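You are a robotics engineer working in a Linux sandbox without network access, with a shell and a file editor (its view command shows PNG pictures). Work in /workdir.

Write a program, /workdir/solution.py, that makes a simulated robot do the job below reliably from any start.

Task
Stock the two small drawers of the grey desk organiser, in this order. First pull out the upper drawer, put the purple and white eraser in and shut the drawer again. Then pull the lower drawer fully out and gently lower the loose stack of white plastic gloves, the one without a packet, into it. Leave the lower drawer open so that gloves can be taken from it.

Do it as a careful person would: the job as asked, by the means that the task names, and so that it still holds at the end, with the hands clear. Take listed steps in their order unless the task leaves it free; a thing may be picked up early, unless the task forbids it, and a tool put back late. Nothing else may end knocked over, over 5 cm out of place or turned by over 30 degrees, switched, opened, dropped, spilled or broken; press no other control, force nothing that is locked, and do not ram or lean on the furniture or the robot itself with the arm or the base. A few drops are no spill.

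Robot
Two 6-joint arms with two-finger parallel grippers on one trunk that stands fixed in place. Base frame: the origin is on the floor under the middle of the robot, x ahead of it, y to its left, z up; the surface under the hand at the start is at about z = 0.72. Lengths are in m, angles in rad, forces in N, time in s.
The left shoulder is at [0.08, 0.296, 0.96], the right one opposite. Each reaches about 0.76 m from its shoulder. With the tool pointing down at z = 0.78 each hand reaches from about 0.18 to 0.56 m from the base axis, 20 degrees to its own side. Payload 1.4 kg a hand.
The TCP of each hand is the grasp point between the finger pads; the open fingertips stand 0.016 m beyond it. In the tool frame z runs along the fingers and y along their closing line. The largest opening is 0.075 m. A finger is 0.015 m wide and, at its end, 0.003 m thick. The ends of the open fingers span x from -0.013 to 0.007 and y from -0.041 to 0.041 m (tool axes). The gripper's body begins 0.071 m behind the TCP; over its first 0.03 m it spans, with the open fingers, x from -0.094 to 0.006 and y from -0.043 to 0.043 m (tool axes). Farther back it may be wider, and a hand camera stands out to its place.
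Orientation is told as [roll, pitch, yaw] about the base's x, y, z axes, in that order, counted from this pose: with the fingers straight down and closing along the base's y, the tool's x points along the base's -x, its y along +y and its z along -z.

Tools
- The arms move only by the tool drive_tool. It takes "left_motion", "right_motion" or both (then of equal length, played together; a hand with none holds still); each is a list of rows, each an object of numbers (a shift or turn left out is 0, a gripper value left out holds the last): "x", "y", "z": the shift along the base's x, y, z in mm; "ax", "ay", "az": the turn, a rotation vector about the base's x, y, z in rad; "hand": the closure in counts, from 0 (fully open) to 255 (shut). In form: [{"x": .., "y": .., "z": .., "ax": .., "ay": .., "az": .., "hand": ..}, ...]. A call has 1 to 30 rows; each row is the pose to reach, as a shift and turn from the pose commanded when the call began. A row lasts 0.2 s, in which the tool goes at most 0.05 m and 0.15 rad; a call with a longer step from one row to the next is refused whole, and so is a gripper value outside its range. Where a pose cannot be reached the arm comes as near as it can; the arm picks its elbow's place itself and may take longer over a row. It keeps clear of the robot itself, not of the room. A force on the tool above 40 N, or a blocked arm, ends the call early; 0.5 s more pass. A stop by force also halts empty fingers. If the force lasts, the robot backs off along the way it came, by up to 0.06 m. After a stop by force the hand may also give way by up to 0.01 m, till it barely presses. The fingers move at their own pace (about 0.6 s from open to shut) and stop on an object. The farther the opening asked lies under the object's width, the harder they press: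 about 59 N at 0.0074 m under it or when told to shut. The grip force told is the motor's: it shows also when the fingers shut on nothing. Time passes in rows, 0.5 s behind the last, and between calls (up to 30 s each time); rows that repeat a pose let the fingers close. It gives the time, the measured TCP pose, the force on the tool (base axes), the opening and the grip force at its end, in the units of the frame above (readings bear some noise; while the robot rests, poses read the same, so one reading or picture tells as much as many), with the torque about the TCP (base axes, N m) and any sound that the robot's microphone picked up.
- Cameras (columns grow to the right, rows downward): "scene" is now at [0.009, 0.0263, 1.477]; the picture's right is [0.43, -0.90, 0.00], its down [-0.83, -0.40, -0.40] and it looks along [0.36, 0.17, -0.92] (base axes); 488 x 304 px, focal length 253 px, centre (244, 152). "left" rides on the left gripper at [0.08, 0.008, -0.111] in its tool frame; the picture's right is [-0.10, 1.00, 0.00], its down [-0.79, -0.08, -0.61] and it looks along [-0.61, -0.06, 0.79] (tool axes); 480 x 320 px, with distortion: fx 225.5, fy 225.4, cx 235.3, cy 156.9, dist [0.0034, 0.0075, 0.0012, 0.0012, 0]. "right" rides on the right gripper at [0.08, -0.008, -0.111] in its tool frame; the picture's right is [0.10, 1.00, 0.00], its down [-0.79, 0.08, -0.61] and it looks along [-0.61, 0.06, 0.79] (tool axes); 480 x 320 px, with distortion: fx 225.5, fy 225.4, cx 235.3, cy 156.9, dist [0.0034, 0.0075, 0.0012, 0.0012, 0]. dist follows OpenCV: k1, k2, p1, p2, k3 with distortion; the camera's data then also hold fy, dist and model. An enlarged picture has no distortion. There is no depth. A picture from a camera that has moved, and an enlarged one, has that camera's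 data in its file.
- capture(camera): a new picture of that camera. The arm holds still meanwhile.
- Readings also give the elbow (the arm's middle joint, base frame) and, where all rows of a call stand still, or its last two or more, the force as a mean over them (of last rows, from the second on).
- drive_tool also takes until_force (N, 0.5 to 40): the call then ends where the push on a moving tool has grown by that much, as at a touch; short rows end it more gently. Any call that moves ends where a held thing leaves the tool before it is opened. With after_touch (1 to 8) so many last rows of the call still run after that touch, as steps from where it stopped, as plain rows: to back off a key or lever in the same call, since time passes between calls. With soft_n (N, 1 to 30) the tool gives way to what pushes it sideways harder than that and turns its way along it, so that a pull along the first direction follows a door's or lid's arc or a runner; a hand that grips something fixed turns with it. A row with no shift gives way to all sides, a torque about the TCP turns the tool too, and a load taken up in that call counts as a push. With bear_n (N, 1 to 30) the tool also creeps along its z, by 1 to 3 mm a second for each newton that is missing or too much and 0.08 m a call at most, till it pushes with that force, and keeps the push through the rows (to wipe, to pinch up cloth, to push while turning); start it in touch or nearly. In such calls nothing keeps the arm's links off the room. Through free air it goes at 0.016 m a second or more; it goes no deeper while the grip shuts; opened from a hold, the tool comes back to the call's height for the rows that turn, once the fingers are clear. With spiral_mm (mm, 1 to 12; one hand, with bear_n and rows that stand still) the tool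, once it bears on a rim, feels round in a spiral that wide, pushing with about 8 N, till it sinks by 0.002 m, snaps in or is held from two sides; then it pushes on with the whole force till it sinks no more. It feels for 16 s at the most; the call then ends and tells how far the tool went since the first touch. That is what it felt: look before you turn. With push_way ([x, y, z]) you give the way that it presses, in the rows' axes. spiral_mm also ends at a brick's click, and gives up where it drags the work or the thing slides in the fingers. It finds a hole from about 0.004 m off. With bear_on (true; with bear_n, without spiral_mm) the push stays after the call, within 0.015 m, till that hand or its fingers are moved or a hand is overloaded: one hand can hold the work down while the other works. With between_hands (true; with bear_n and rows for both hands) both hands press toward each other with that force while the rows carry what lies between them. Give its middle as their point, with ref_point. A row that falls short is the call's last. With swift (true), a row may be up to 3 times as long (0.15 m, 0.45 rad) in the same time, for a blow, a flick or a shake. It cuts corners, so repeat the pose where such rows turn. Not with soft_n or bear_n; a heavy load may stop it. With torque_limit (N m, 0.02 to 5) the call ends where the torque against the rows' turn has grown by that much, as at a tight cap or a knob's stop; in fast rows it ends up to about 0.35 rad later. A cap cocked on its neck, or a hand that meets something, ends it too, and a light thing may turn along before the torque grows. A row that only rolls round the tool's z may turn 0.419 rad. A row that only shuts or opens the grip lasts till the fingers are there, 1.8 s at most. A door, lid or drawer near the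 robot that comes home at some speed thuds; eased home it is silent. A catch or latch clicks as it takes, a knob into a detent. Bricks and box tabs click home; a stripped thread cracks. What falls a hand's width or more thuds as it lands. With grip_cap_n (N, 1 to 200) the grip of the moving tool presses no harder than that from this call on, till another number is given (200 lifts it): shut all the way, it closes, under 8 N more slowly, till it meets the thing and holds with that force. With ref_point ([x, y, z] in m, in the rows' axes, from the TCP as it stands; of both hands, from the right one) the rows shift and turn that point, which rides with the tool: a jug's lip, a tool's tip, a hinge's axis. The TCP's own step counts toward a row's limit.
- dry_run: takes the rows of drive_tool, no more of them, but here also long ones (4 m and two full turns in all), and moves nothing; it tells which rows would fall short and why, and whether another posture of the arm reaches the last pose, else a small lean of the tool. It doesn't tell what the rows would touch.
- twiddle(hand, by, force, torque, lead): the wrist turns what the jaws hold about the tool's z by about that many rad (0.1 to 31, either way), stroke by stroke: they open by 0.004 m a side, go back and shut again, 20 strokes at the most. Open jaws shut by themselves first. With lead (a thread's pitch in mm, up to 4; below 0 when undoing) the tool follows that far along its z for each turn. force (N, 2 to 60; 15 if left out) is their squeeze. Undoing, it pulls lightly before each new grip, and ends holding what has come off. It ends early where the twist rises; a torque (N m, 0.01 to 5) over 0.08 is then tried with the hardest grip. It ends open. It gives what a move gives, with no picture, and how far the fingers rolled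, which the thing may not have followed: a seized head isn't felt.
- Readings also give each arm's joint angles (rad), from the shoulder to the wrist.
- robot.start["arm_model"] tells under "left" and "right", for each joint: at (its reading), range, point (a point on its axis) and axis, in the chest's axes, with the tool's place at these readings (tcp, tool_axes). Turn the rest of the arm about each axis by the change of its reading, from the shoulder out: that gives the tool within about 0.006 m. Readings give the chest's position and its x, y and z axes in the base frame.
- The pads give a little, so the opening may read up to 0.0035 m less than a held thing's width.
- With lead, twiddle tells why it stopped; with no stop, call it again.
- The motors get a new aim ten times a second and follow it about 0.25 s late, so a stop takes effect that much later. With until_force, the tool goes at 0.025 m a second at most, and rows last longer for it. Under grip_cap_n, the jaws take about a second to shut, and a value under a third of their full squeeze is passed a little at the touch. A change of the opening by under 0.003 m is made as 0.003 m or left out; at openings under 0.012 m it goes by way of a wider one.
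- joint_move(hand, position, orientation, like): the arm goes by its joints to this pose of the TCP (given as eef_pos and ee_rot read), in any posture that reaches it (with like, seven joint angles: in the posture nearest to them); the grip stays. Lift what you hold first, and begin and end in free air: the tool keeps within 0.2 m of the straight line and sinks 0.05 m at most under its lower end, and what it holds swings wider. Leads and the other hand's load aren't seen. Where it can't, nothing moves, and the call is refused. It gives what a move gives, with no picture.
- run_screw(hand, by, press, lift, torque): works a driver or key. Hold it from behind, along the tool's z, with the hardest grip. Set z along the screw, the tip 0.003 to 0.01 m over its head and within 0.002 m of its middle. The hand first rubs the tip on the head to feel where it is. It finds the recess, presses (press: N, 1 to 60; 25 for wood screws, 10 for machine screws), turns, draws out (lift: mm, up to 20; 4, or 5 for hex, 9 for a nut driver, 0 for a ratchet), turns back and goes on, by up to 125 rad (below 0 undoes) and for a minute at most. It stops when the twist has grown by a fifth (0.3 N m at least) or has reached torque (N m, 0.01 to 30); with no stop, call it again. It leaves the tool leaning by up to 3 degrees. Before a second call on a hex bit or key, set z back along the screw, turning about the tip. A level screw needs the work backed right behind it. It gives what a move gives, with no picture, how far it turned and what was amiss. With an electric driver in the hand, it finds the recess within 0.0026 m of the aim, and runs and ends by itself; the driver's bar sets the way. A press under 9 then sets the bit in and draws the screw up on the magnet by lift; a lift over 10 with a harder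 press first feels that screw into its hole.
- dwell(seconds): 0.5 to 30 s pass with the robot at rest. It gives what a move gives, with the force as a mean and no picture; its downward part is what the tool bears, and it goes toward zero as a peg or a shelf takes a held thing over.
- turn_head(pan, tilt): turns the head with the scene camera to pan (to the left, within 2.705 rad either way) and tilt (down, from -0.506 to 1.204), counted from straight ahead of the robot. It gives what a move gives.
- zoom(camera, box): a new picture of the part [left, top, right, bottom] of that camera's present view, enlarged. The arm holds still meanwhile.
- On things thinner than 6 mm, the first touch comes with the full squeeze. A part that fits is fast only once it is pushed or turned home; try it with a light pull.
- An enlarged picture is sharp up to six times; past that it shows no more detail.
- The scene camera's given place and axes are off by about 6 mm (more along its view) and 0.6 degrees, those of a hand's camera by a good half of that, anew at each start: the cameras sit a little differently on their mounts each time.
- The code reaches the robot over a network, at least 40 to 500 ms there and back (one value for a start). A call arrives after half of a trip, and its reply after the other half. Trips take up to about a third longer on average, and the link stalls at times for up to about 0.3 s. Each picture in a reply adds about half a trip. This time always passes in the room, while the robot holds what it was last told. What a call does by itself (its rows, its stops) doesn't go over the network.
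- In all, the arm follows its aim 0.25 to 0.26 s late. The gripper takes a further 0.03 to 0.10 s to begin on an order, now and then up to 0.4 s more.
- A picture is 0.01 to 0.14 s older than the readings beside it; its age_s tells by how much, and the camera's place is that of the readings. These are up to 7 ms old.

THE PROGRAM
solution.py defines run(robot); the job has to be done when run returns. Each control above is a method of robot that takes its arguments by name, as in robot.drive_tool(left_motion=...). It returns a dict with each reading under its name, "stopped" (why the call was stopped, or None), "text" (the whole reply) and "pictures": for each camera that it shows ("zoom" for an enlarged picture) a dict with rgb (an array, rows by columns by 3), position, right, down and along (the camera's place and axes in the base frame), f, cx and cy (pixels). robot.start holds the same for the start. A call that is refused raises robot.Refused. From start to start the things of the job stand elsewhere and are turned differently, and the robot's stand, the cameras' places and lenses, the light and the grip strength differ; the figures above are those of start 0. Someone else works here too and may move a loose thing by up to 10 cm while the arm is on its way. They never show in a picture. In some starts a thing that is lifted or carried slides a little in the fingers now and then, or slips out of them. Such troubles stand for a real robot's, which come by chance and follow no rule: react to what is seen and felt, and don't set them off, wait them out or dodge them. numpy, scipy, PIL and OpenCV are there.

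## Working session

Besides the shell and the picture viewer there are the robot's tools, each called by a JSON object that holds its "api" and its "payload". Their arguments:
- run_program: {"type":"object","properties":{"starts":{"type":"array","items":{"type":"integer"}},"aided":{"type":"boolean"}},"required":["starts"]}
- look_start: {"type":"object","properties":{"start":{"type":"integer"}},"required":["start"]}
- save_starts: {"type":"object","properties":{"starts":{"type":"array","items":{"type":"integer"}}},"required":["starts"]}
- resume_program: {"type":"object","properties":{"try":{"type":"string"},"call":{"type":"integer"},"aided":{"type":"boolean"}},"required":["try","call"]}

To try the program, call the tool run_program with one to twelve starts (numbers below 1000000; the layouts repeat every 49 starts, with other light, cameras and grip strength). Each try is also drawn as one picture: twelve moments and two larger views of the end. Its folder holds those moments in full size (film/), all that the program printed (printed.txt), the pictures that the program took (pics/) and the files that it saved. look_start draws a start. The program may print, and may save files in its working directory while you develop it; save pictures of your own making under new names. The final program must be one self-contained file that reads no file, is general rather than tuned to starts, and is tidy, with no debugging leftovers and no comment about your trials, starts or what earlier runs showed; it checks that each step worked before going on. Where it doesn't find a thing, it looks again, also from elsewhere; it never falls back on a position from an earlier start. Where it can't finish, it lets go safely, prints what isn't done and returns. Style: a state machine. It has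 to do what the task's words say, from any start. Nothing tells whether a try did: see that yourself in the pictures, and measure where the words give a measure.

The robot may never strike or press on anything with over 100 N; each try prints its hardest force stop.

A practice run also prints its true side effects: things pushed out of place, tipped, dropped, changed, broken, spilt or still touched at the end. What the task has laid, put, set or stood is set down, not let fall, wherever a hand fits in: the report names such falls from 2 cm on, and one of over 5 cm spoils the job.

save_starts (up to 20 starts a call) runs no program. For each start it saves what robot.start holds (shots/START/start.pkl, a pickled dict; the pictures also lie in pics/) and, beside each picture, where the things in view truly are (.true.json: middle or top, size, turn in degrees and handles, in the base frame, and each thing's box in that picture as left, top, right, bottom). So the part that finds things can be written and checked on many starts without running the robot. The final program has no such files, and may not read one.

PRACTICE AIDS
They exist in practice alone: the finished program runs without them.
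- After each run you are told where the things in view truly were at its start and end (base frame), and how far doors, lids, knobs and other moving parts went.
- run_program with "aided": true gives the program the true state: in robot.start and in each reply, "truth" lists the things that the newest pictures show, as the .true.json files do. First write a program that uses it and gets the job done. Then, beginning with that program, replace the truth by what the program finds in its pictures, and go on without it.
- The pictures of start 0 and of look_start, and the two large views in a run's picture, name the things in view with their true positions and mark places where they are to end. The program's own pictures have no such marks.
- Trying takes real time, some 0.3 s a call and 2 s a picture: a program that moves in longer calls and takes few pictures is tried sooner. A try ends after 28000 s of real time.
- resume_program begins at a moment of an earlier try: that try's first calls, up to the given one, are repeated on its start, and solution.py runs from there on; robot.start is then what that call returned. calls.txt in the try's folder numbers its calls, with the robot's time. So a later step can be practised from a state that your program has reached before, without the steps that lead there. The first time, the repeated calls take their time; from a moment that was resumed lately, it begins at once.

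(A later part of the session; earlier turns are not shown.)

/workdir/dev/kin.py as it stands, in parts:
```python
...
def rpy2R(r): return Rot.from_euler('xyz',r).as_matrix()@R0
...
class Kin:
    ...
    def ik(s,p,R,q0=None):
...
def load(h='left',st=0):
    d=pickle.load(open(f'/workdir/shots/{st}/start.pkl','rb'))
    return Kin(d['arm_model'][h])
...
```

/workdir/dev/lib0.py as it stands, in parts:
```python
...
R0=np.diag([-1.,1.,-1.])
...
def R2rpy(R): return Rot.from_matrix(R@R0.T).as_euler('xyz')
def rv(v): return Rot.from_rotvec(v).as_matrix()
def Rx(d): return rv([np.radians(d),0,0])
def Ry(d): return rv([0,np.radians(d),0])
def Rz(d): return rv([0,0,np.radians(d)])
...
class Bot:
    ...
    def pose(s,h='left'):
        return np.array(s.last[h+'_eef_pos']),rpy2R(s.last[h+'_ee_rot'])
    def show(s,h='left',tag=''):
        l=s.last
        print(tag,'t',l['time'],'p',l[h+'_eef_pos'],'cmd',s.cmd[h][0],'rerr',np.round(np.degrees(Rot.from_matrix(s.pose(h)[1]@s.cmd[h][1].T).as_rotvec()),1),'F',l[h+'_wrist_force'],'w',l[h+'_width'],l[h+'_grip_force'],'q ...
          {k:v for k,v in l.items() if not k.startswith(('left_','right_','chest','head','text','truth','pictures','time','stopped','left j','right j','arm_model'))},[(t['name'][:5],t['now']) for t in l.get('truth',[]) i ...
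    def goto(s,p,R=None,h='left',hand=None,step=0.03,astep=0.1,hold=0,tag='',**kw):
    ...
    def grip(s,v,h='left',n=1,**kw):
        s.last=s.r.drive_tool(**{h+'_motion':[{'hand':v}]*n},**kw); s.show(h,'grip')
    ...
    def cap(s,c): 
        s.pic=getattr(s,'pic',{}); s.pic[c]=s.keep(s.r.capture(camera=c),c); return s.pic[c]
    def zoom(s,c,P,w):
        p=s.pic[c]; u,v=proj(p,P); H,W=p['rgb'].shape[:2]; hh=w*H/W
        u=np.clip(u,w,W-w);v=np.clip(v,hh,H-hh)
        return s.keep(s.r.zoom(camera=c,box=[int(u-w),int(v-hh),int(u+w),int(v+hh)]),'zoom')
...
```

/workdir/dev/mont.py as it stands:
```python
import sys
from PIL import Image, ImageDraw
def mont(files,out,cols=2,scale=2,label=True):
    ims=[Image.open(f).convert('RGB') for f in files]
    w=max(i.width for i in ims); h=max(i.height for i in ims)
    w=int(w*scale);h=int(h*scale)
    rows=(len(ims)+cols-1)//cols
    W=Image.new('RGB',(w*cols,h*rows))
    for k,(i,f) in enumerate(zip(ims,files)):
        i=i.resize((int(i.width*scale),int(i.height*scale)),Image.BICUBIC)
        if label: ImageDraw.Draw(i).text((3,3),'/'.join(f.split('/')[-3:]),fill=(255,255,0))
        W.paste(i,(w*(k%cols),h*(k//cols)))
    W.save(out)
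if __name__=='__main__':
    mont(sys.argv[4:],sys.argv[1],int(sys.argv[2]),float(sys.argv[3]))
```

View /workdir/tmp/a.png

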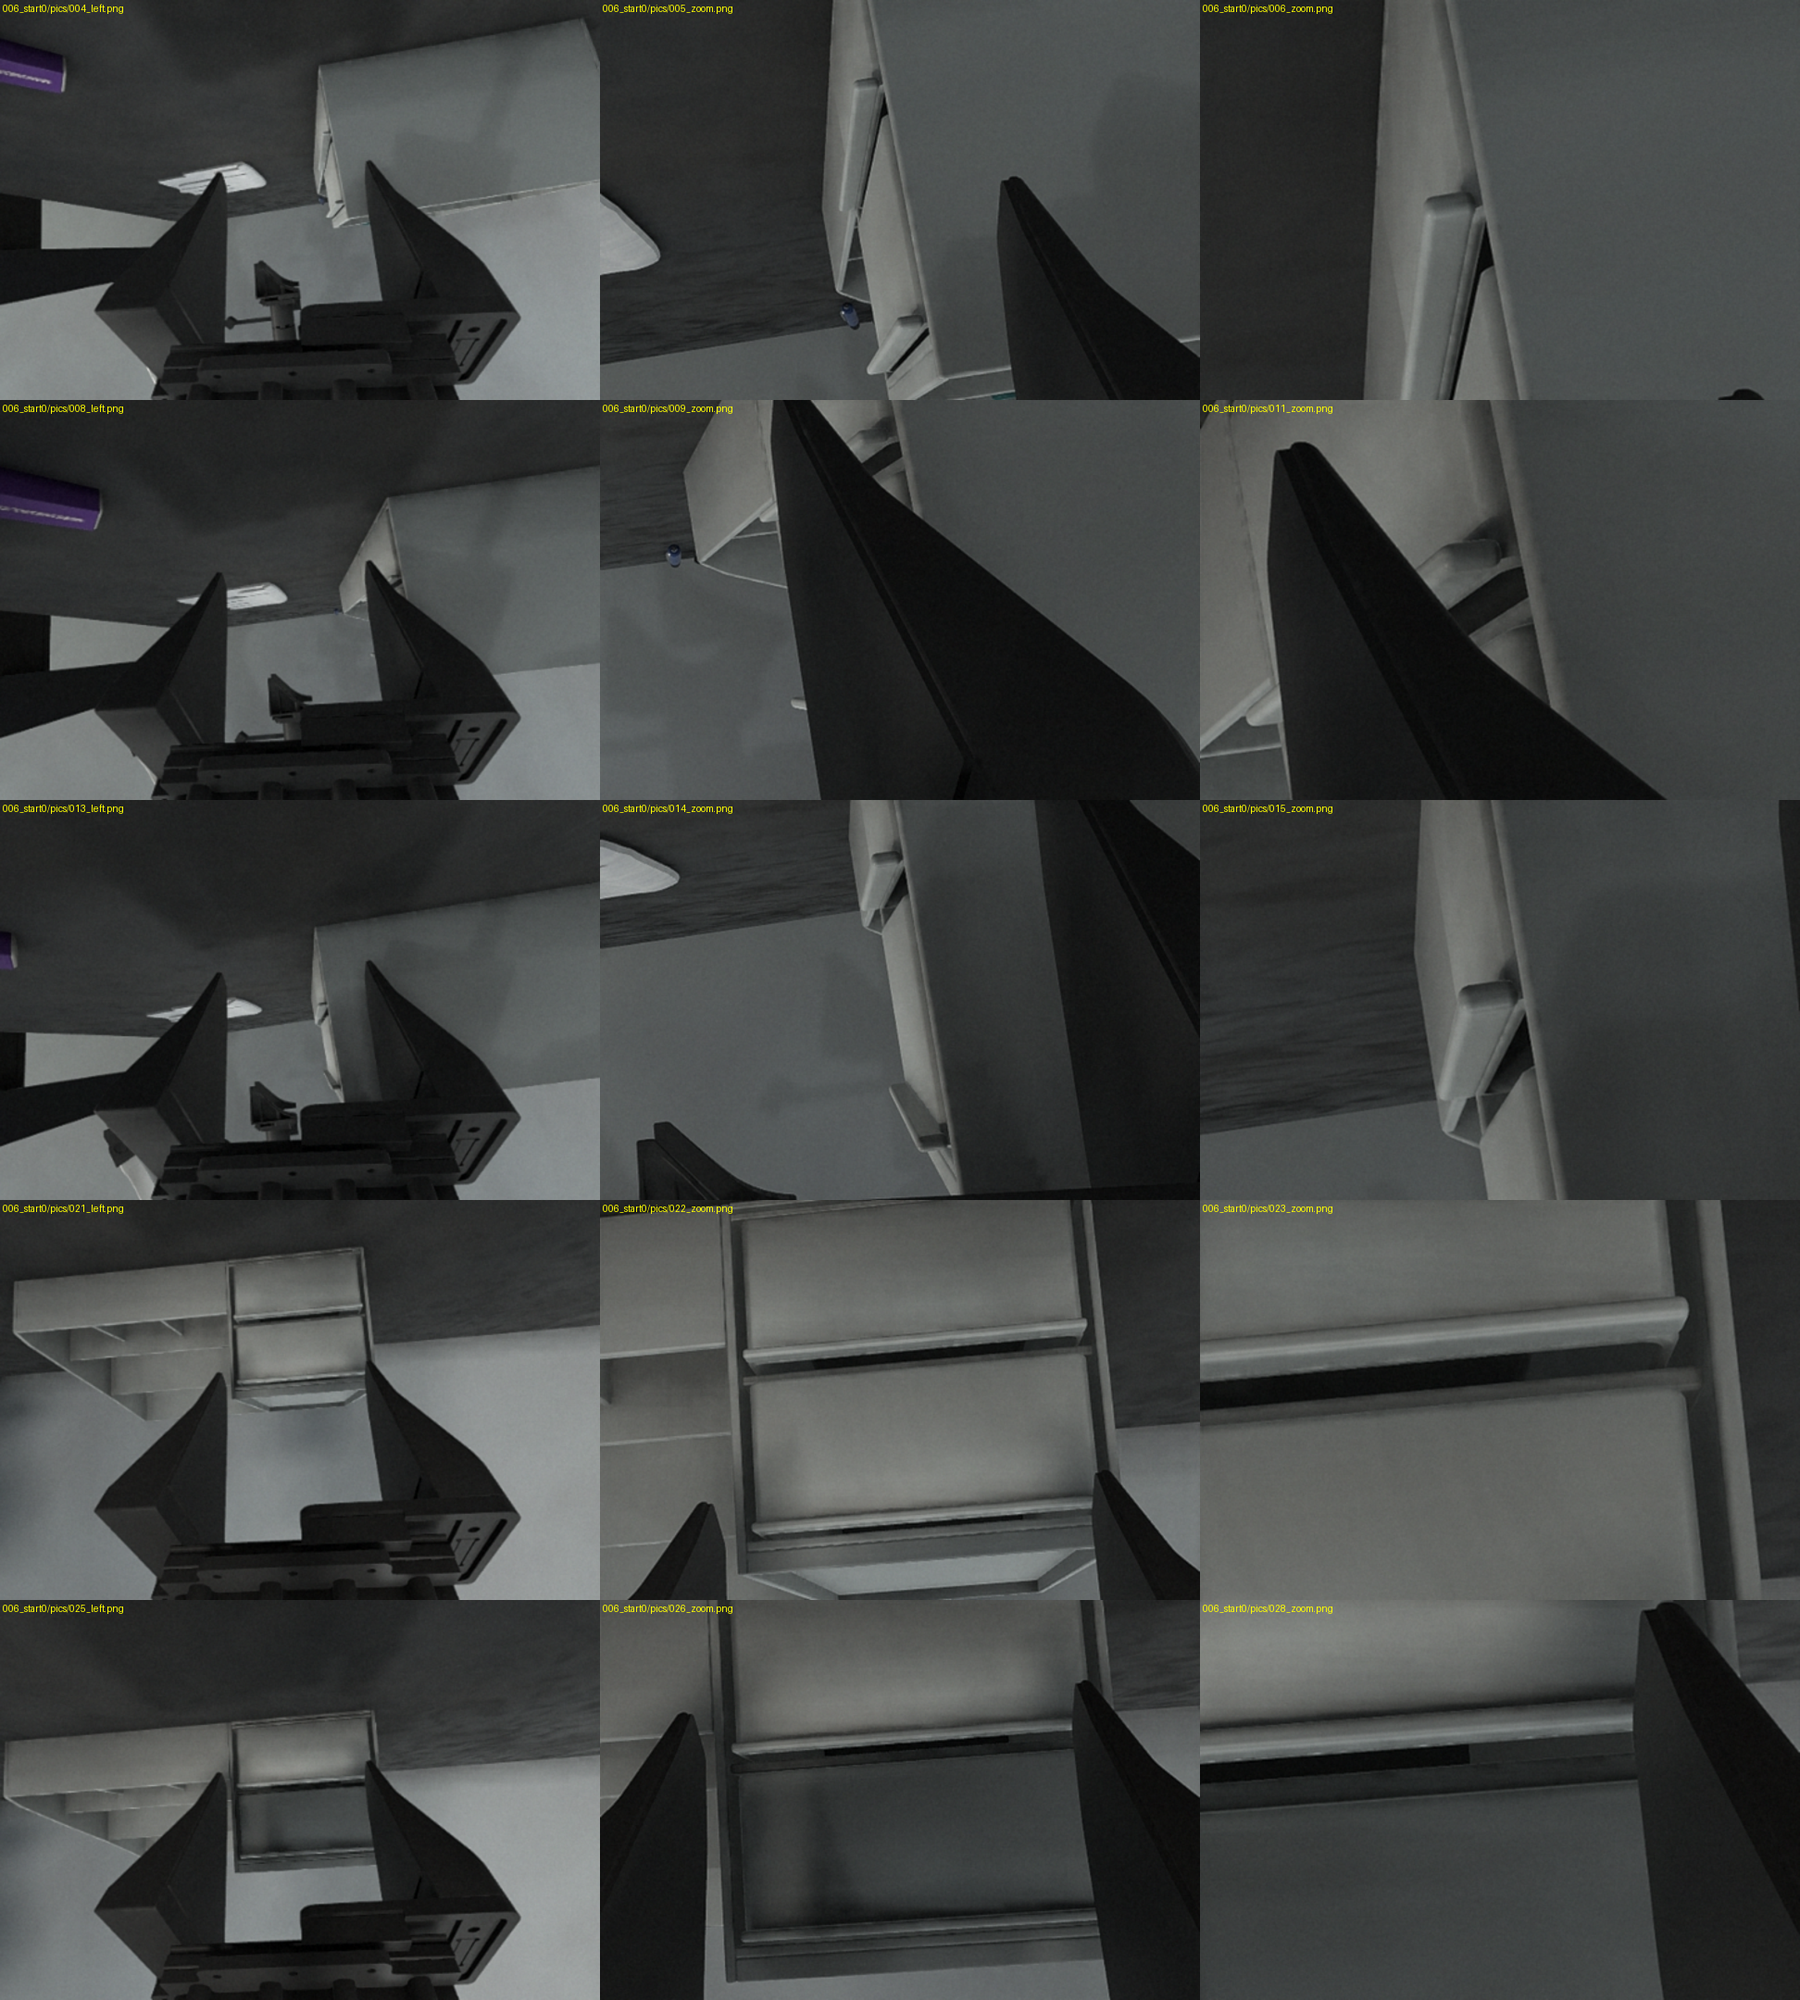

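```bash
cd /workdir; cat > dev/e2.py <<'E'
def run(robot):
    b=Bot(robot)
    R=Rx(-45)@Rz(-90)@R0
    b.goto([0.4,0.25,0.90],R)
    b.goto([0.4,-0.1,0.86],R0,h='right')
    def views():
        b.cap('left'); p=b.pose('right')[0]
        b.zoom('left',p+[0.02,0,0.09],130); b.zoom('left',p+[0.02,0,0.035],50)
    views()
    b.grip(255,'right')
    b.goto([0.4,-0.1,0.86],Rz(90)@R0,h='right')
    views()
    b.grip(0,'right')
    views()
    b.goto([0.3,-0.3,0.95],R0,h='right')
    # system id
    rng=np.random.default_rng(0); data=[]
    R=Ry(-60)@Rz(-90)@R0
    c=np.array([0.45,0.19,0.86])
    b.last=robot.joint_move(hand='left',position=list(c),orientation=list(R2rpy(R))); b.cmd['left']=(c,R); b.show()
    print(b.last['text'])
    def rec(): data.append((b.cmd['left'],{k:v for k,v in b.last.items() if k not in('pictures','truth')}))
    rec()
    p=c.copy()
    for ax in (0,2,1):
        for sg,n in ((1,8),(-1,12),(1,4)):
            for i in range(n):
                p[ax]+=sg*0.002; b.goto(p); rec()
    for i in range(60):
        b.goto(c+rng.uniform(-0.03,0.03,3),rv(rng.uniform(-0.12,0.12,3))@R); rec()
    for i in range(40):
        b.goto(np.array([0.38,0.25,0.86])+rng.uniform(-0.06,0.06,3),rv(rng.uniform(-0.2,0.2,3))@Ry(-15)@R0); rec()
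    pickle.dump(data,open('sysid.pkl','wb'))
E
cat dev/lib0.py dev/e2.py > solution.py
```

```text
(no output)
```

{"api": "run_program", "payload": {"starts": [0]}}

```text
start 0: the program ran to its end; ended at 283 s after 188 calls; force stops 0; side effects: none; picture: runs/007_start0/film.png
truly, at the start (base frame, m): upper organiser drawer middle [0.645, 0.188, 0.789], slid to 0.0 (shut 0.0, open 0.145); eraser middle [0.382, 0.304, 0.726], turned 136.0 degrees; lower organiser drawer middle [0.645, 0.188, 0.739], slid to 0.0 (shut 0.0, open 0.145); loose stack of plastic gloves middle [0.403, -0.021, 0.723], its own corners [[0.336, -0.078, 0.722], [0.469, -0.08, 0.723], [0.459, 0.059, 0.723], [0.328, 0.039, 0.722]], 100% lying open; lower drawer top [0.646, 0.188, 0.728], turned -90.0 degrees; pen middle [0.588, -0.415, 0.725], turned -84.0 degrees; pen middle [0.618, -0.41, 0.725], turned -94.0 degrees; marker pen middle [0.653, -0.42, 0.729], turned -87.0 degrees; glue stick middle [0.7, -0.372, 0.768], turned -70.0 degrees; antiseptic tube middle [0.75, -0.455, 0.776], turned -120.0 degrees; lid middle [0.81, -0.445, 0.81], turned -130.0 degrees
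truly, at the end (base frame, m): upper organiser drawer middle [0.645, 0.188, 0.789], slid to 0.0 (shut 0.0, open 0.145); eraser middle [0.382, 0.304, 0.726], turned 136.0 degrees; lower organiser drawer middle [0.645, 0.188, 0.739], slid to 0.0 (shut 0.0, open 0.145); loose stack of plastic gloves middle [0.403, -0.021, 0.723], its own corners [[0.336, -0.078, 0.722], [0.469, -0.08, 0.723], [0.459, 0.059, 0.723], [0.328, 0.039, 0.722]], 100% lying open; desk organiser middle [0.65, 0.1, 0.776], turned -90.0 degrees; pen middle [0.588, -0.415, 0.725], turned -84.0 degrees; packet of large gloves middle [0.511, 0.592, 0.723], its own corners [[0.397, 0.5, 0.721], [0.513, 0.505, 0.72], [0.513, 0.68, 0.72], [0.399, 0.684, 0.726]], 75% lying open; pen middle [0.618, -0.41, 0.725], turned -94.0 degrees; marker pen middle [0.653, -0.42, 0.729], turned -87.0 degrees; glue stick middle [0.7, -0.372, 0.768], turned -70.0 degrees
truly, parts that move: upper organiser drawer slides from 0 (shut) to 145 (open) mm: 0 at the start, 0 to 0 on the way, 0 at the end; lower organiser drawer slides from 0 (shut) to 145 (open) mm: 0 at the start, 0 to 0 on the way, 0 at the end
 [0.3728 0.2828 0.8601] rerr [0.3 0.3 0.3] F [3.7, -0.7, 0.9] w 0.075 0.0 q [-0.01, 0.124, 0.0, 2.19, 0.485, 1.463, 0.061] stop None {} []
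 t 261.1 p [0.3363, 0.1919, 0.8531] cmd [0.3372 0.1916 0.8521] rerr [-0.3 -0.3 -0.2] F [-2.4, 2.0, 0.4] w 0.075 0.0 q [0.419, 0.209, 0.0, 2.105, 0.653, 1.735, 0.316] stop None {} []
 t 262.9 p [0.405, 0.2486, 0.922] cmd [0.4061 0.2481 0.9199] rerr [ 0.2 -0.3  0.3] F [-6.7, 0.2, -1.6] w 0.075 0.0 q [0.194, 0.367, 0.0, 1.609, 1.047, 1.689, 0.082] stop None {} []
 t 264.7 p [0.3387, 0.214, 0.8521] cmd [0.3383 0.2139 0.8519] rerr [-0.3  0.4 -0.3] F [5.0, -0.7, -0.4] w 0.075 0.0 q [0.325, 0.045, 0.0, 2.313, 0.436, 1.721, 0.407] stop None {} []
 t 266.7 p [0.4226, 0.2273, 0.8627] cmd [0.4242 0.2279 0.861 ] rerr [ 0.  -0.3  0.2] F [-0.1, 0.1, 0.4] w 0.075 0.1 q [0.209, 0.457, 0.0, 1.721, 0.792, 1.614, 0.063] stop None {} []
 t 268.4 p [0.3554, 0.2759, 0.8669] cmd [0.3537 0.2777 0.8682] rerr [-0.4  0.4 -0.4] F [3.7, -0.8, 0.1] w 0.075 0.0 q [0.169, 0.122, 0.0, 2.155, 0.607, 1.752, 0.082] stop None {} []
 t 270.2 p [0.356, 0.2199, 0.8784] cmd [0.3568 0.2178 0.8781] rerr [ 0.3 -0.4 -0. ] F [-7.1, 1.8, -0.9] w 0.075 0.1 q [0.202, 0.239, 0.0, 1.958, 0.806, 1.492, 0.129] stop None {} []
 t 272.0 p [0.3998, 0.2581, 0.874] cmd [0.4008 0.2582 0.8754] rerr [-0.3  0.6  0.1] F [5.5, -0.5, 0.0] w 0.075 0.2 q [0.206, 0.187, 0.0, 2.065, 0.525, 1.747, 0.014] stop None {} []
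 t 273.9 p [0.3378, 0.2008, 0.8673] cmd [0.3346 0.1992 0.8641] rerr [ 0.1 -0.8 -0.1] F [0.5, 1.1, 1.9] w 0.075 0.0 q [0.258, 0.183, 0.0, 2.079, 0.703, 1.445, 0.094] stop None {} []
 t 275.5 p [0.3651, 0.2454, 0.8273] cmd [0.365  0.2468 0.826 ] rerr [-0.2  0.5  0.1] F [0.5, -1.5, 1.1] w 0.075 0.0 q [0.15, 0.166, 0.0, 2.299, 0.307, 1.539, 0.079] stop None {} []
 t 277.1 p [0.4294, 0.2416, 0.8483] cmd [0.4312 0.2401 0.8463] rerr [-0.5 -0.3 -0.3] F [-7.5, 1.1, -0.6] w 0.075 0.0 q [0.168, 0.475, 0.0, 1.756, 0.723, 1.651, 0.215] stop None {} []
 t 278.9 p [0.3335, 0.2589, 0.8882] cmd [0.3302 0.2598 0.8883] rerr [-0.5 -0.3  0.5] F [5.7, -0.4, -0.1] w 0.075 0.0 q [0.215, 0.047, 0.0, 2.138, 0.738, 1.691, 0.047] stop None {} []
 t 280.6 p [0.3289, 0.2304, 0.912] cmd [0.33   0.2288 0.9113] rerr [ 0.1 -0.1 -0.2] F [0.0, -0.1, -0.7] w 0.075 0.0 q [0.229, 0.122, 0.0, 1.955, 0.96, 1.583, 0.209] stop None {} []
 t 282.2 p [0.4071, 0.2484, 0.8877] cmd [0.4106 0.2482 0.885 ] rerr [0.3 0.1 0.3] F [-6.3, -0.5, -0.8] w 0.075 0.0 q [0.11, 0.414, 0.0, 1.681, 0.937, 1.499, 0.035] stop None {} []
```

```bash
cd /workdir; P=runs/007_start0/pics; python3 dev/mont.py tmp/a.png 3 1.2 $(ls $P/*.png | tail -n +4); sed -n 8,12p runs/007_start0/printed.txt | cut -c1-200; grep '^ t' runs/007_start0/printed.txt | sed -n 5,80p | cut -c1-105
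```

```text
time: 28.1
left_eef_pos: [0.4522, 0.1879, 0.8631]
left_ee_rot: [1.053, -0.002, -1.579]
left_wrist_force: [0.9, -1.0, 2.0]
left_torque: [0.04, 0.07, -0.11]
 t 28.1 p [0.4522, 0.1879, 0.8631] cmd [0.45 0.19 0.86] rerr [-0.1 -0.3 -0.5] F [0.9, -1.0, 2.0] w 0.075 
 t 29.4 p [0.4525, 0.1893, 0.8623] cmd [0.452 0.19  0.86 ] rerr [-0.  -0.2 -0.3] F [-1.8, 0.1, 1.8] w 0.0
 t 30.6 p [0.4525, 0.1899, 0.8615] cmd [0.454 0.19  0.86 ] rerr [-0.  -0.1 -0.3] F [-3.1, 1.2, 1.9] w 0.0
 t 31.9 p [0.454, 0.1898, 0.862] cmd [0.456 0.19  0.86 ] rerr [-0.1 -0.2 -0.1] F [-3.8, 0.8, 3.5] w 0.075
 t 33.1 p [0.4555, 0.1903, 0.8606] cmd [0.458 0.19  0.86 ] rerr [-0.  -0.1 -0. ] F [-2.5, 0.2, 1.6] w 0.0
 t 34.4 p [0.4579, 0.1897, 0.8618] cmd [0.46 0.19 0.86] rerr [-0.2 -0.3  0.1] F [-3.2, 0.6, 1.6] w 0.075 
 t 35.6 p [0.4603, 0.19, 0.8623] cmd [0.462 0.19  0.86 ] rerr [-0.3 -0.4  0.1] F [-4.6, 0.9, 3.2] w 0.075
 t 36.8 p [0.4626, 0.1902, 0.8617] cmd [0.464 0.19  0.86 ] rerr [-0.3 -0.3  0.1] F [-3.2, 0.3, 1.7] w 0.0
 t 38.1 p [0.4647, 0.1894, 0.8621] cmd [0.466 0.19  0.86 ] rerr [-0.3 -0.5  0.1] F [-2.0, -0.6, -0.1] w 0
 t 39.3 p [0.4645, 0.1892, 0.8621] cmd [0.464 0.19  0.86 ] rerr [-0.3 -0.5 -0. ] F [0.2, -0.2, -0.1] w 0.
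 t 40.6 p [0.4639, 0.1893, 0.8616] cmd [0.462 0.19  0.86 ] rerr [-0.3 -0.4 -0. ] F [1.0, -1.4, -1.4] w 0.
 t 41.9 p [0.4618, 0.1896, 0.8601] cmd [0.46 0.19 0.86] rerr [-0.1 -0.1 -0.1] F [1.4, 0.0, 0.5] w 0.075 0
 t 43.1 p [0.4594, 0.1907, 0.858] cmd [0.458 0.19  0.86 ] rerr [ 0.1  0.3 -0.2] F [1.9, -0.7, -1.3] w 0.0
 t 44.4 p [0.4569, 0.1906, 0.8561] cmd [0.456 0.19  0.86 ] rerr [ 0.3  0.6 -0.3] F [4.3, -1.5, -3.6] w 0.
 t 45.6 p [0.4541, 0.1904, 0.8555] cmd [0.454 0.19  0.86 ] rerr [ 0.5  0.7 -0.5] F [2.8, -1.8, -2.1] w 0.
 t 46.9 p [0.4525, 0.1907, 0.8567] cmd [0.452 0.19  0.86 ] rerr [ 0.4  0.6 -0.5] F [3.1, -0.4, -2.8] w 0.
 t 48.1 p [0.4506, 0.1901, 0.857] cmd [0.45 0.19 0.86] rerr [ 0.4  0.5 -0.5] F [2.7, -0.3, -4.5] w 0.075 
 t 49.4 p [0.4487, 0.1901, 0.8564] cmd [0.448 0.19  0.86 ] rerr [ 0.5  0.6 -0.5] F [2.5, 0.0, -2.0] w 0.0
 t 50.6 p [0.4473, 0.1904, 0.8567] cmd [0.446 0.19  0.86 ] rerr [ 0.5  0.6 -0.5] F [2.7, -0.5, -2.9] w 0.
 t 51.8 p [0.445, 0.1909, 0.8567] cmd [0.444 0.19  0.86 ] rerr [ 0.5  0.6 -0.4] F [3.7, -1.1, -2.3] w 0.0
 t 53.0 p [0.4433, 0.1904, 0.857] cmd [0.442 0.19  0.86 ] rerr [ 0.4  0.6 -0.4] F [3.8, -0.5, -2.5] w 0.0
 t 54.2 p [0.4428, 0.1915, 0.8559] cmd [0.444 0.19  0.86 ] rerr [ 0.6  0.7 -0.4] F [-0.8, 1.2, -0.2] w 0.
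 t 55.6 p [0.4442, 0.1912, 0.8573] cmd [0.446 0.19  0.86 ] rerr [ 0.4  0.5 -0.3] F [-0.4, 1.4, -0.6] w 0.
 t 56.9 p [0.4461, 0.1905, 0.8588] cmd [0.448 0.19  0.86 ] rerr [ 0.2  0.2 -0.2] F [-0.7, 0.6, -0.2] w 0.
 t 58.1 p [0.448, 0.1901, 0.8603] cmd [0.45 0.19 0.86] rerr [ 0.1  0.  -0.1] F [-1.0, 0.8, 0.4] w 0.075 0
 t 59.3 p [0.4482, 0.1904, 0.8603] cmd [0.45  0.19  0.862] rerr [ 0.1  0.  -0. ] F [-1.4, 0.2, -0.2] w 0.
 t 60.6 p [0.4479, 0.1911, 0.8591] cmd [0.45  0.19  0.864] rerr [ 0.3  0.4 -0. ] F [-3.0, 0.3, -1.9] w 0.
 t 61.9 p [0.4475, 0.1912, 0.8603] cmd [0.45  0.19  0.866] rerr [ 0.4  0.5 -0. ] F [-0.8, -0.3, -2.3] w 0
 t 63.1 p [0.4476, 0.1913, 0.8632] cmd [0.45  0.19  0.868] rerr [ 0.3  0.4 -0. ] F [-0.4, 0.3, -3.5] w 0.
 t 64.3 p [0.4473, 0.1915, 0.8653] cmd [0.45 0.19 0.87] rerr [ 0.4  0.5 -0. ] F [-1.9, 0.2, -3.0] w 0.075
 t 65.6 p [0.448, 0.1913, 0.8676] cmd [0.45  0.19  0.872] rerr [ 0.3  0.4 -0. ] F [1.0, -0.7, -1.7] w 0.0
 t 66.8 p [0.4481, 0.1915, 0.8698] cmd [0.45  0.19  0.874] rerr [ 0.3  0.4 -0. ] F [0.0, -1.3, -4.3] w 0.
 t 68.1 p [0.4479, 0.1912, 0.8714] cmd [0.45  0.19  0.876] rerr [ 0.4  0.5 -0. ] F [-1.8, 0.2, -2.8] w 0.
 t 69.3 p [0.4478, 0.1909, 0.8715] cmd [0.45  0.19  0.874] rerr [ 0.3  0.4 -0. ] F [0.0, -0.7, -1.4] w 0.
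 t 70.6 p [0.4483, 0.1909, 0.8722] cmd [0.45  0.19  0.872] rerr [ 0.2  0.3 -0. ] F [-0.5, 0.6, 0.3] w 0.0
 t 71.8 p [0.4493, 0.1905, 0.8716] cmd [0.45 0.19 0.87] rerr [ 0.1  0.  -0. ] F [-4.4, 0.7, 3.0] w 0.075 
 t 73.1 p [0.4493, 0.1901, 0.8695] cmd [0.45  0.19  0.868] rerr [ 0.1  0.  -0. ] F [-1.7, -0.1, 4.9] w 0.
 t 74.3 p [0.4497, 0.1894, 0.8682] cmd [0.45  0.19  0.866] rerr [-0.  -0.1 -0.1] F [-1.5, 1.2, 4.0] w 0.0
 t 75.5 p [0.45, 0.1895, 0.8662] cmd [0.45  0.19  0.864] rerr [-0.  -0.1 -0. ] F [0.5, -0.4, 2.4] w 0.075
 t 76.7 p [0.4503, 0.1897, 0.8654] cmd [0.45  0.19  0.862] rerr [-0.1 -0.2 -0. ] F [-0.2, -0.7, 2.3] w 0.
 t 77.9 p [0.4506, 0.1894, 0.8632] cmd [0.45 0.19 0.86] rerr [-0.1 -0.2 -0. ] F [-0.5, -1.6, 2.1] w 0.075
 t 79.2 p [0.451, 0.1894, 0.8614] cmd [0.45  0.19  0.858] rerr [-0.1 -0.2 -0. ] F [-0.1, -1.9, 1.3] w 0.0
 t 80.4 p [0.4512, 0.1892, 0.8595] cmd [0.45  0.19  0.856] rerr [-0.1 -0.3 -0. ] F [0.6, -1.4, 2.5] w 0.0
 t 81.7 p [0.451, 0.1893, 0.8576] cmd [0.45  0.19  0.854] rerr [-0.1 -0.3 -0. ] F [0.7, -0.1, 2.7] w 0.07
 t 82.9 p [0.4513, 0.1891, 0.8554] cmd [0.45  0.19  0.852] rerr [-0.1 -0.3 -0. ] F [-0.6, -1.0, 3.2] w 0.
 t 84.2 p [0.4513, 0.1892, 0.8555] cmd [0.45  0.19  0.854] rerr [-0.1 -0.3 -0. ] F [0.0, -1.0, 1.6] w 0.0
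 t 85.4 p [0.4507, 0.1897, 0.8549] cmd [0.45  0.19  0.856] rerr [-0.  -0.1 -0. ] F [1.6, -1.4, -1.6] w 0.
 t 86.6 p [0.4502, 0.19, 0.8561] cmd [0.45  0.19  0.858] rerr [ 0.1 -0.  -0. ] F [1.3, -0.9, -2.6] w 0.07
 t 87.8 p [0.4498, 0.1902, 0.8574] cmd [0.45 0.19 0.86] rerr [ 0.1  0.1 -0. ] F [0.5, 0.4, -3.2] w 0.075 
 t 89.1 p [0.4501, 0.1908, 0.8583] cmd [0.45  0.192 0.86 ] rerr [ 0.  0. -0.] F [3.6, -3.1, -4.8] w 0.075
 t 90.4 p [0.4496, 0.1932, 0.8569] cmd [0.45  0.194 0.86 ] rerr [0.2 0.3 0.1] F [1.9, -1.9, -1.6] w 0.075
 t 91.7 p [0.4492, 0.1949, 0.8569] cmd [0.45  0.196 0.86 ] rerr [0.2 0.4 0.1] F [2.4, -1.3, -1.7] w 0.075
 t 92.9 p [0.4492, 0.1975, 0.8561] cmd [0.45  0.198 0.86 ] rerr [0.3 0.6 0.1] F [2.5, -2.3, -2.2] w 0.075
 t 94.1 p [0.45, 0.1994, 0.857] cmd [0.45 0.2  0.86] rerr [0.2 0.5 0.1] F [0.4, -1.8, -0.9] w 0.075 0.1 q
 t 95.4 p [0.4487, 0.2014, 0.8557] cmd [0.45  0.202 0.86 ] rerr [ 0.4  0.7 -0. ] F [1.9, -1.6, -2.1] w 0.
 t 96.6 p [0.4489, 0.2031, 0.8555] cmd [0.45  0.204 0.86 ] rerr [0.4 0.7 0.1] F [2.1, -2.5, -2.9] w 0.075
 t 97.9 p [0.4492, 0.2056, 0.8568] cmd [0.45  0.206 0.86 ] rerr [0.3 0.5 0.1] F [1.0, -1.3, -2.4] w 0.075
 t 99.1 p [0.4488, 0.2046, 0.8571] cmd [0.45  0.204 0.86 ] rerr [ 0.3  0.5 -0. ] F [0.9, -1.3, -1.4] w 0.
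 t 100.4 p [0.4488, 0.2038, 0.8568] cmd [0.45  0.202 0.86 ] rerr [ 0.3  0.5 -0.2] F [0.2, 0.7, -1.0] w 0.
 t 101.6 p [0.4492, 0.2014, 0.8578] cmd [0.45 0.2  0.86] rerr [ 0.3  0.4 -0.4] F [-1.4, 1.1, 0.1] w 0.075
 t 102.8 p [0.4494, 0.1996, 0.8591] cmd [0.45  0.198 0.86 ] rerr [ 0.2  0.2 -0.4] F [-0.9, 1.9, -0.5] w 0
 t 104.1 p [0.4494, 0.1968, 0.8597] cmd [0.45  0.196 0.86 ] rerr [ 0.1  0.  -0.5] F [-0.8, 2.4, -0.3] w 0
 t 105.3 p [0.4496, 0.1944, 0.8608] cmd [0.45  0.194 0.86 ] rerr [-0.  -0.2 -0.5] F [-1.4, 1.8, 0.2] w 0.
 t 106.5 p [0.4497, 0.1925, 0.8613] cmd [0.45  0.192 0.86 ] rerr [-0.  -0.2 -0.5] F [-1.6, 1.6, 1.0] w 0.
 t 107.7 p [0.4494, 0.1905, 0.8614] cmd [0.45 0.19 0.86] rerr [-0.1 -0.2 -0.5] F [-0.9, 2.0, 1.2] w 0.075
 t 109.0 p [0.45, 0.1887, 0.8615] cmd [0.45  0.188 0.86 ] rerr [-0.1 -0.3 -0.5] F [-1.2, 3.2, 1.2] w 0.07
 t 110.3 p [0.45, 0.187, 0.8616] cmd [0.45  0.186 0.86 ] rerr [-0.1 -0.3 -0.4] F [-1.8, 2.9, 0.0] w 0.075
 t 111.5 p [0.4501, 0.1851, 0.8618] cmd [0.45  0.184 0.86 ] rerr [-0.1 -0.3 -0.4] F [-1.7, 1.8, 1.2] w 0.
 t 112.8 p [0.4499, 0.1827, 0.8619] cmd [0.45  0.182 0.86 ] rerr [-0.1 -0.3 -0.5] F [-2.9, 2.4, 1.4] w 0.
 t 114.0 p [0.4505, 0.184, 0.8621] cmd [0.45  0.184 0.86 ] rerr [-0.1 -0.3 -0.3] F [0.9, 0.8, 0.9] w 0.07
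 t 115.3 p [0.4508, 0.1847, 0.862] cmd [0.45  0.186 0.86 ] rerr [-0.1 -0.3 -0.2] F [0.4, -0.6, 0.5] w 0.0
 t 116.5 p [0.4512, 0.186, 0.8617] cmd [0.45  0.188 0.86 ] rerr [-0.1 -0.2 -0.1] F [-0.1, -1.2, -0.5] w 0
 t 117.7 p [0.4508, 0.1892, 0.8604] cmd [0.45 0.19 0.86] rerr [-0.   0.   0.1] F [0.0, -1.7, 0.8] w 0.075
 t 119.4 p [0.4581, 0.1783, 0.8339] cmd [0.4582 0.1762 0.8325] rerr [ 0.1 -0.3  0.1] F [-2.1, 2.2, -1.3] 
 t 121.2 p [0.4576, 0.2027, 0.8608] cmd [0.4564 0.2038 0.8626] rerr [-0.2 -0.1  0.2] F [3.4, -2.8, -3.6] 
 t 123.0 p [0.4718, 0.1626, 0.8757] cmd [0.4714 0.162  0.8738] rerr [-0.2 -0.1 -0.1] F [-4.8, 3.5, 1.4] w
```

View /workdir/tmp/a.png

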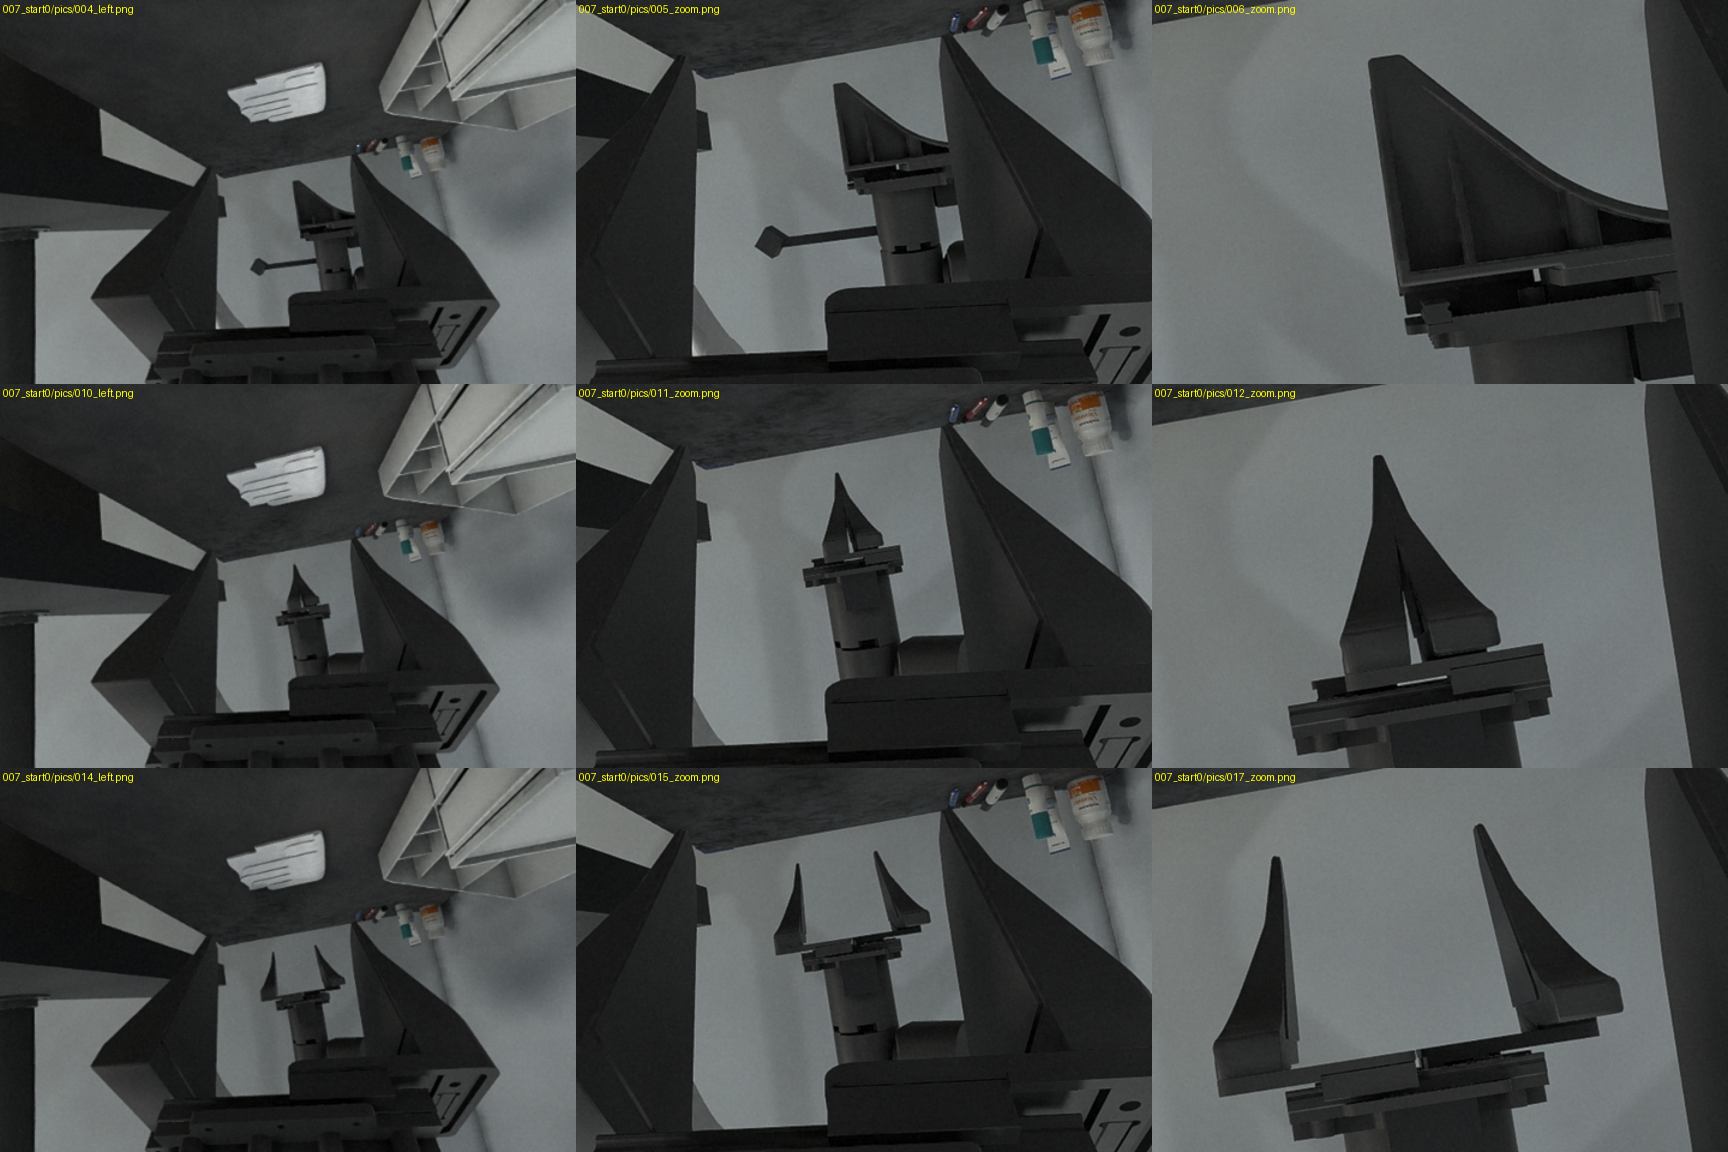

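```bash
cd /workdir; cat > dev/an1.py <<'E'
import sys; sys.path.insert(0,'/workdir/dev')
from kin import *
np.set_printoptions(precision=4,suppress=True,linewidth=160)
k=load()
D=pickle.load(open('runs/007_start0/sysid.pkl','rb'))
Q=[];C=[]
for (p,R),l in D:
    q=np.array(l['left_joint angles'])
    qm,_=k.ik(np.array(l['left_eef_pos']),rpy2R(l['left_ee_rot']),q)
    qc,e=k.ik(p,R,q); Q.append(qm);C.append(qc)
Q=np.array(Q);C=np.array(C)
E=(Q-C)*1000
dC=np.diff(C,axis=0,prepend=C[:1])*1000
for j in k.idx:
    for name,sl in (('A',slice(74,133)),('B',slice(134,None))):
        e=E[sl,j];d=dC[sl,j]
        print(j,name,'up %.1f+-%.1f'%(e[d>25].mean(),e[d>25].std()),'dn %.1f+-%.1f'%(e[d<-25].mean(),e[d<-25].std()))
for i in range(0,50): print(np.round(dC[i][k.idx]),np.round(E[i][k.idx]))
L=pickle.load(open('runs/007_start0/log.pkl','rb'))
def back(i,uv,ax):
    p=L[i]['pic'];s=L[i]['state'];t=np.array(s['right_eef_pos']);R=rpy2R(s['right_ee_rot'])
    out=[]
    for u,v in uv:
        d=p['along']+(u-p['cx'])/p['f']*p['right']+(v-p['cy'])/p['f']*p['down']
        o=R.T@(p['position']-t);d=R.T@d
        out.append(o+d*((ax[1]-o[ax[0]])/d[ax[0]]))
    return np.array(out)*1000
S=1.2
print(back(1,[((u-576)/S,v/S) for u,v in [(835,85),(846,83),(847,172),(848,188),(948,148),(948,178),(875,195),(935,187),(756,245),(772,226),(786,240),(772,259),(885,282)]],(1,0.0)))
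print(back(2,[((u-1152)/S,v/S) for u,v in [(1369,60),(1400,55),(1500,135),(1580,188),(1665,212),(1400,293),(1407,335)]],(1,0.04)))
print(back(5,[((u-1152)/S,(v-384)/S) for u,v in [(1374,457),(1384,456),(1373,520),(1410,515),(1341,635),(1497,612),(1345,688),(1312,683),(1542,645),(1289,706),(1297,753),(1551,712)]],(0,0.0)))
print(back(8,[((u-1152)/S,(v-768)/S) for u,v in [(1273,857),(1281,857),(1474,825),(1483,824),(1214,1045),(1220,1095),(1618,980),(1622,1010),(1598,1035)]],(0,0.0)))
E
python3 dev/an1.py
```

```text
0 A up -2.7+-1.7 dn 4.9+-2.1
0 B up -4.1+-1.8 dn 3.0+-1.8
1 A up -11.3+-3.1 dn 8.1+-3.1
1 B up -11.4+-2.1 dn 7.3+-3.2
3 A up -4.5+-2.3 dn 7.9+-2.8
3 B up -6.1+-3.4 dn 10.0+-3.4
4 A up -5.4+-6.0 dn 9.6+-7.4
4 B up -4.1+-3.8 dn 6.5+-5.4
5 A up -5.6+-2.6 dn 6.5+-2.7
5 B up -7.1+-2.8 dn 4.4+-3.3
6 A up -4.8+-2.7 dn 7.0+-3.2
6 B up -7.3+-2.6 dn 5.6+-1.7
[0. 0. 0. 0. 0. 0.] [-0. -5. -6.  2. -6. -7.]
[-4.  4. -7.  2. -3. -2.] [-0. -7.  1.  1. -3. -5.]
[-4.  4. -7.  2. -3. -2.] [  1. -10.   8.  -2.  -3.  -3.]
[-4.  4. -7.  2. -3. -2.] [  4. -11.   9.  -2.   2.  -0.]
[-4.  4. -7.  2. -3. -2.] [ 4. -7. 10. -4.  3.  1.]
[-3.  4. -7.  2. -3. -2.] [  5. -10.   8.  -3.   5.   5.]
[-3.  4. -7.  2. -3. -2.] [  3. -10.   9.  -6.   3.   5.]
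[-3.  4. -7.  2. -3. -2.] [ 2. -8.  7. -4.  2.  4.]
[-3.  4. -7.  2. -3. -2.] [ 5. -6.  7. -9.  5.  4.]
[ 3. -4.  7. -2.  3.  2.] [ 1. -3.  2. -9.  1.  1.]
[ 3. -4.  7. -2.  3.  2.] [-2.  1. -4. -5. -2. -0.]
[ 3. -4.  7. -2.  3.  2.] [-3.  4. -5. -3. -5. -2.]
[ 3. -4.  7. -2.  3.  2.] [-6.  7. -4. -0. -8. -5.]
[ 4. -4.  7. -2.  3.  2.] [-5. 12. -4.  1. -9. -6.]
[ 4. -4.  7. -2.  3.  2.] [-4. 13. -2.  0. -9. -9.]
[ 4. -4.  7. -2.  3.  2.] [ -6.   8.  -1.   0. -12. -10.]
[ 4. -4.  7. -2.  3.  2.] [-4.  9. -2. -1. -9. -9.]
[ 4. -4.  7. -2.  3.  2.] [ -4.  11.  -3.   0. -10. -10.]
[ 4. -4.  7. -2.  3.  2.] [ -6.  11.  -4.   1. -12. -11.]
[ 4. -4.  7. -2.  3.  2.] [ -7.  10.  -3.   1. -11. -10.]
[ 4. -4.  7. -1.  3.  2.] [ -6.  10.  -5.   4. -11.  -9.]
[-4.  4. -7.  1. -3. -2.] [ -4.   8.   4.  -1.  -7. -10.]
[-4.  4. -7.  2. -3. -2.] [-2.  2.  6.  1. -5. -5.]
[-4.  4. -7.  2. -3. -2.] [ 1. -1.  7. -3. -0. -3.]
[-4.  4. -7.  2. -3. -2.] [ 3. -6.  8. -1.  2. -1.]
[-0. -9. -1. 10.  0.  0.] [  3.   4.   8. -10.   3.  -0.]
[-0. -9. -1. 10. -0. -0.] [  1.  13.   7. -11.   1.  -0.]
[-0. -9. -1. 10. -0.  0.] [  1.  15.   8. -11.   2.  -0.]
[-0. -9. -1. 10. -0. -0.] [  1.  11.   9. -12.   1.  -0.]
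[ 0. -9. -1. 10.  0.  0.] [ 1.  9.  9. -7.  1. -1.]
[ 0. -9. -1. 10.  0.  0.] [-0. 10.  8. -9.  0. -1.]
[-0. -9. -2. 10. -0. -0.] [-1.  9.  8. -8. -1. -1.]
[-0. -9. -2. 10. -0. -0.] [ 1. 10.  6. -5.  1. -1.]
[  0.   9.   2. -10.  -0.   0.] [1. 2. 6. 1. 1. 0.]
[  0.   9.   2. -10.   0.   0.] [ 1. -8.  4. 11.  1. -0.]
[ -0.   9.   1. -10.  -0.  -0.] [ 0. -9.  2.  7.  1. -1.]
[  0.   9.   1. -10.   0.   0.] [ 1. -8.  1.  8.  2. -1.]
[ -0.   9.   1. -10.  -0.  -0.] [ 2. -9.  1.  6.  0. -1.]
[  0.   9.   1. -10.   0.   0.] [ 2. -8. -1.  8.  2.  0.]
[ -0.   9.   1. -10.  -0.  -0.] [  0. -12.  -1.   9.   0.  -0.]
[ -0.   9.   1. -10.  -0.  -0.] [  1. -10.  -2.   9.   1.   0.]
[ -0.   9.   1. -10.  -0.  -0.] [ -0. -11.  -4.  10.  -0.  -0.]
[  0.   9.   1. -10.   0.  -0.] [ 0. -9. -4.  6.  1. -1.]
[  0.   9.   1. -10.   0.   0.] [  1. -10.  -3.   7.   1.  -1.]
[ -0.   9.   1. -10.  -0.  -0.] [ 1. -9. -4.  6.  1. -1.]
[-0. -9. -1. 10.  0. -0.] [ 0.  0. -3. -3.  1. -1.]
[-0. -9. -1. 10.  0. -0.] [-0.  8. -2. -8.  0. -1.]
[ 0. -9. -1. 10. -0.  0.] [  0.  10.   0. -11.   1.  -2.]
[ 0. -9. -1. 10.  0.  0.] [  0.  11.   1. -11.   0.  -1.]
[-6. -2.  5. -4. -5. -4.] [ 3.  9. -2. -6.  2.  2.]
[[   0.7695    0.       16.2777]
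 [ -10.1208    0.       17.4268]
 [  -4.7379    0.      -68.7301]
 [  -4.5754    0.      -83.8695]
 [-101.9968    0.      -52.334 ]
 [ -99.2343    0.      -80.3802]
 [ -29.6311    0.      -91.9755]
 [ -86.3779    0.      -87.973 ]
 [  86.8855    0.     -131.9783]
 [  70.5163    0.     -115.154 ]
 [  57.806     0.     -128.8973]
 [  72.2005    0.     -145.6978]
 [ -32.4457    0.     -171.7912]]
[[  1.4041  40.      11.0727]
 [ -9.394   40.      11.9898]
 [-41.2898  40.     -18.1416]
 [-66.5362  40.     -37.9858]
 [-93.8932  40.     -47.9478]
 [ -3.4362  40.     -69.0839]
 [ -4.7574  40.     -83.1617]]
[[  0.       1.5118  13.1047]
 [  0.      -2.2878  13.1285]
 [  0.       4.0465 -10.7892]
 [  0.      -9.9519 -10.1791]
 [  0.      19.7601 -52.6065]
 [  0.     -38.5446 -49.1551]
 [  0.      19.9689 -72.1554]
 [  0.      32.0023 -69.3046]
 [  0.     -53.6871 -62.6409]
 [  0.      41.2023 -76.9807]
 [  0.      39.6369 -94.2451]
 [  0.     -54.3103 -87.1031]]
[[  0.      39.9206  10.4105]
 [  0.      36.8805  10.1431]
 [  0.     -36.8868  15.9239]
 [  0.     -40.287   16.004 ]
 [  0.      67.1407 -58.5265]
 [  0.      66.1276 -77.0888]
 [  0.     -84.052  -46.5732]
 [  0.     -84.3033 -57.6452]
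 [  0.     -74.6351 -66.034 ]]
```

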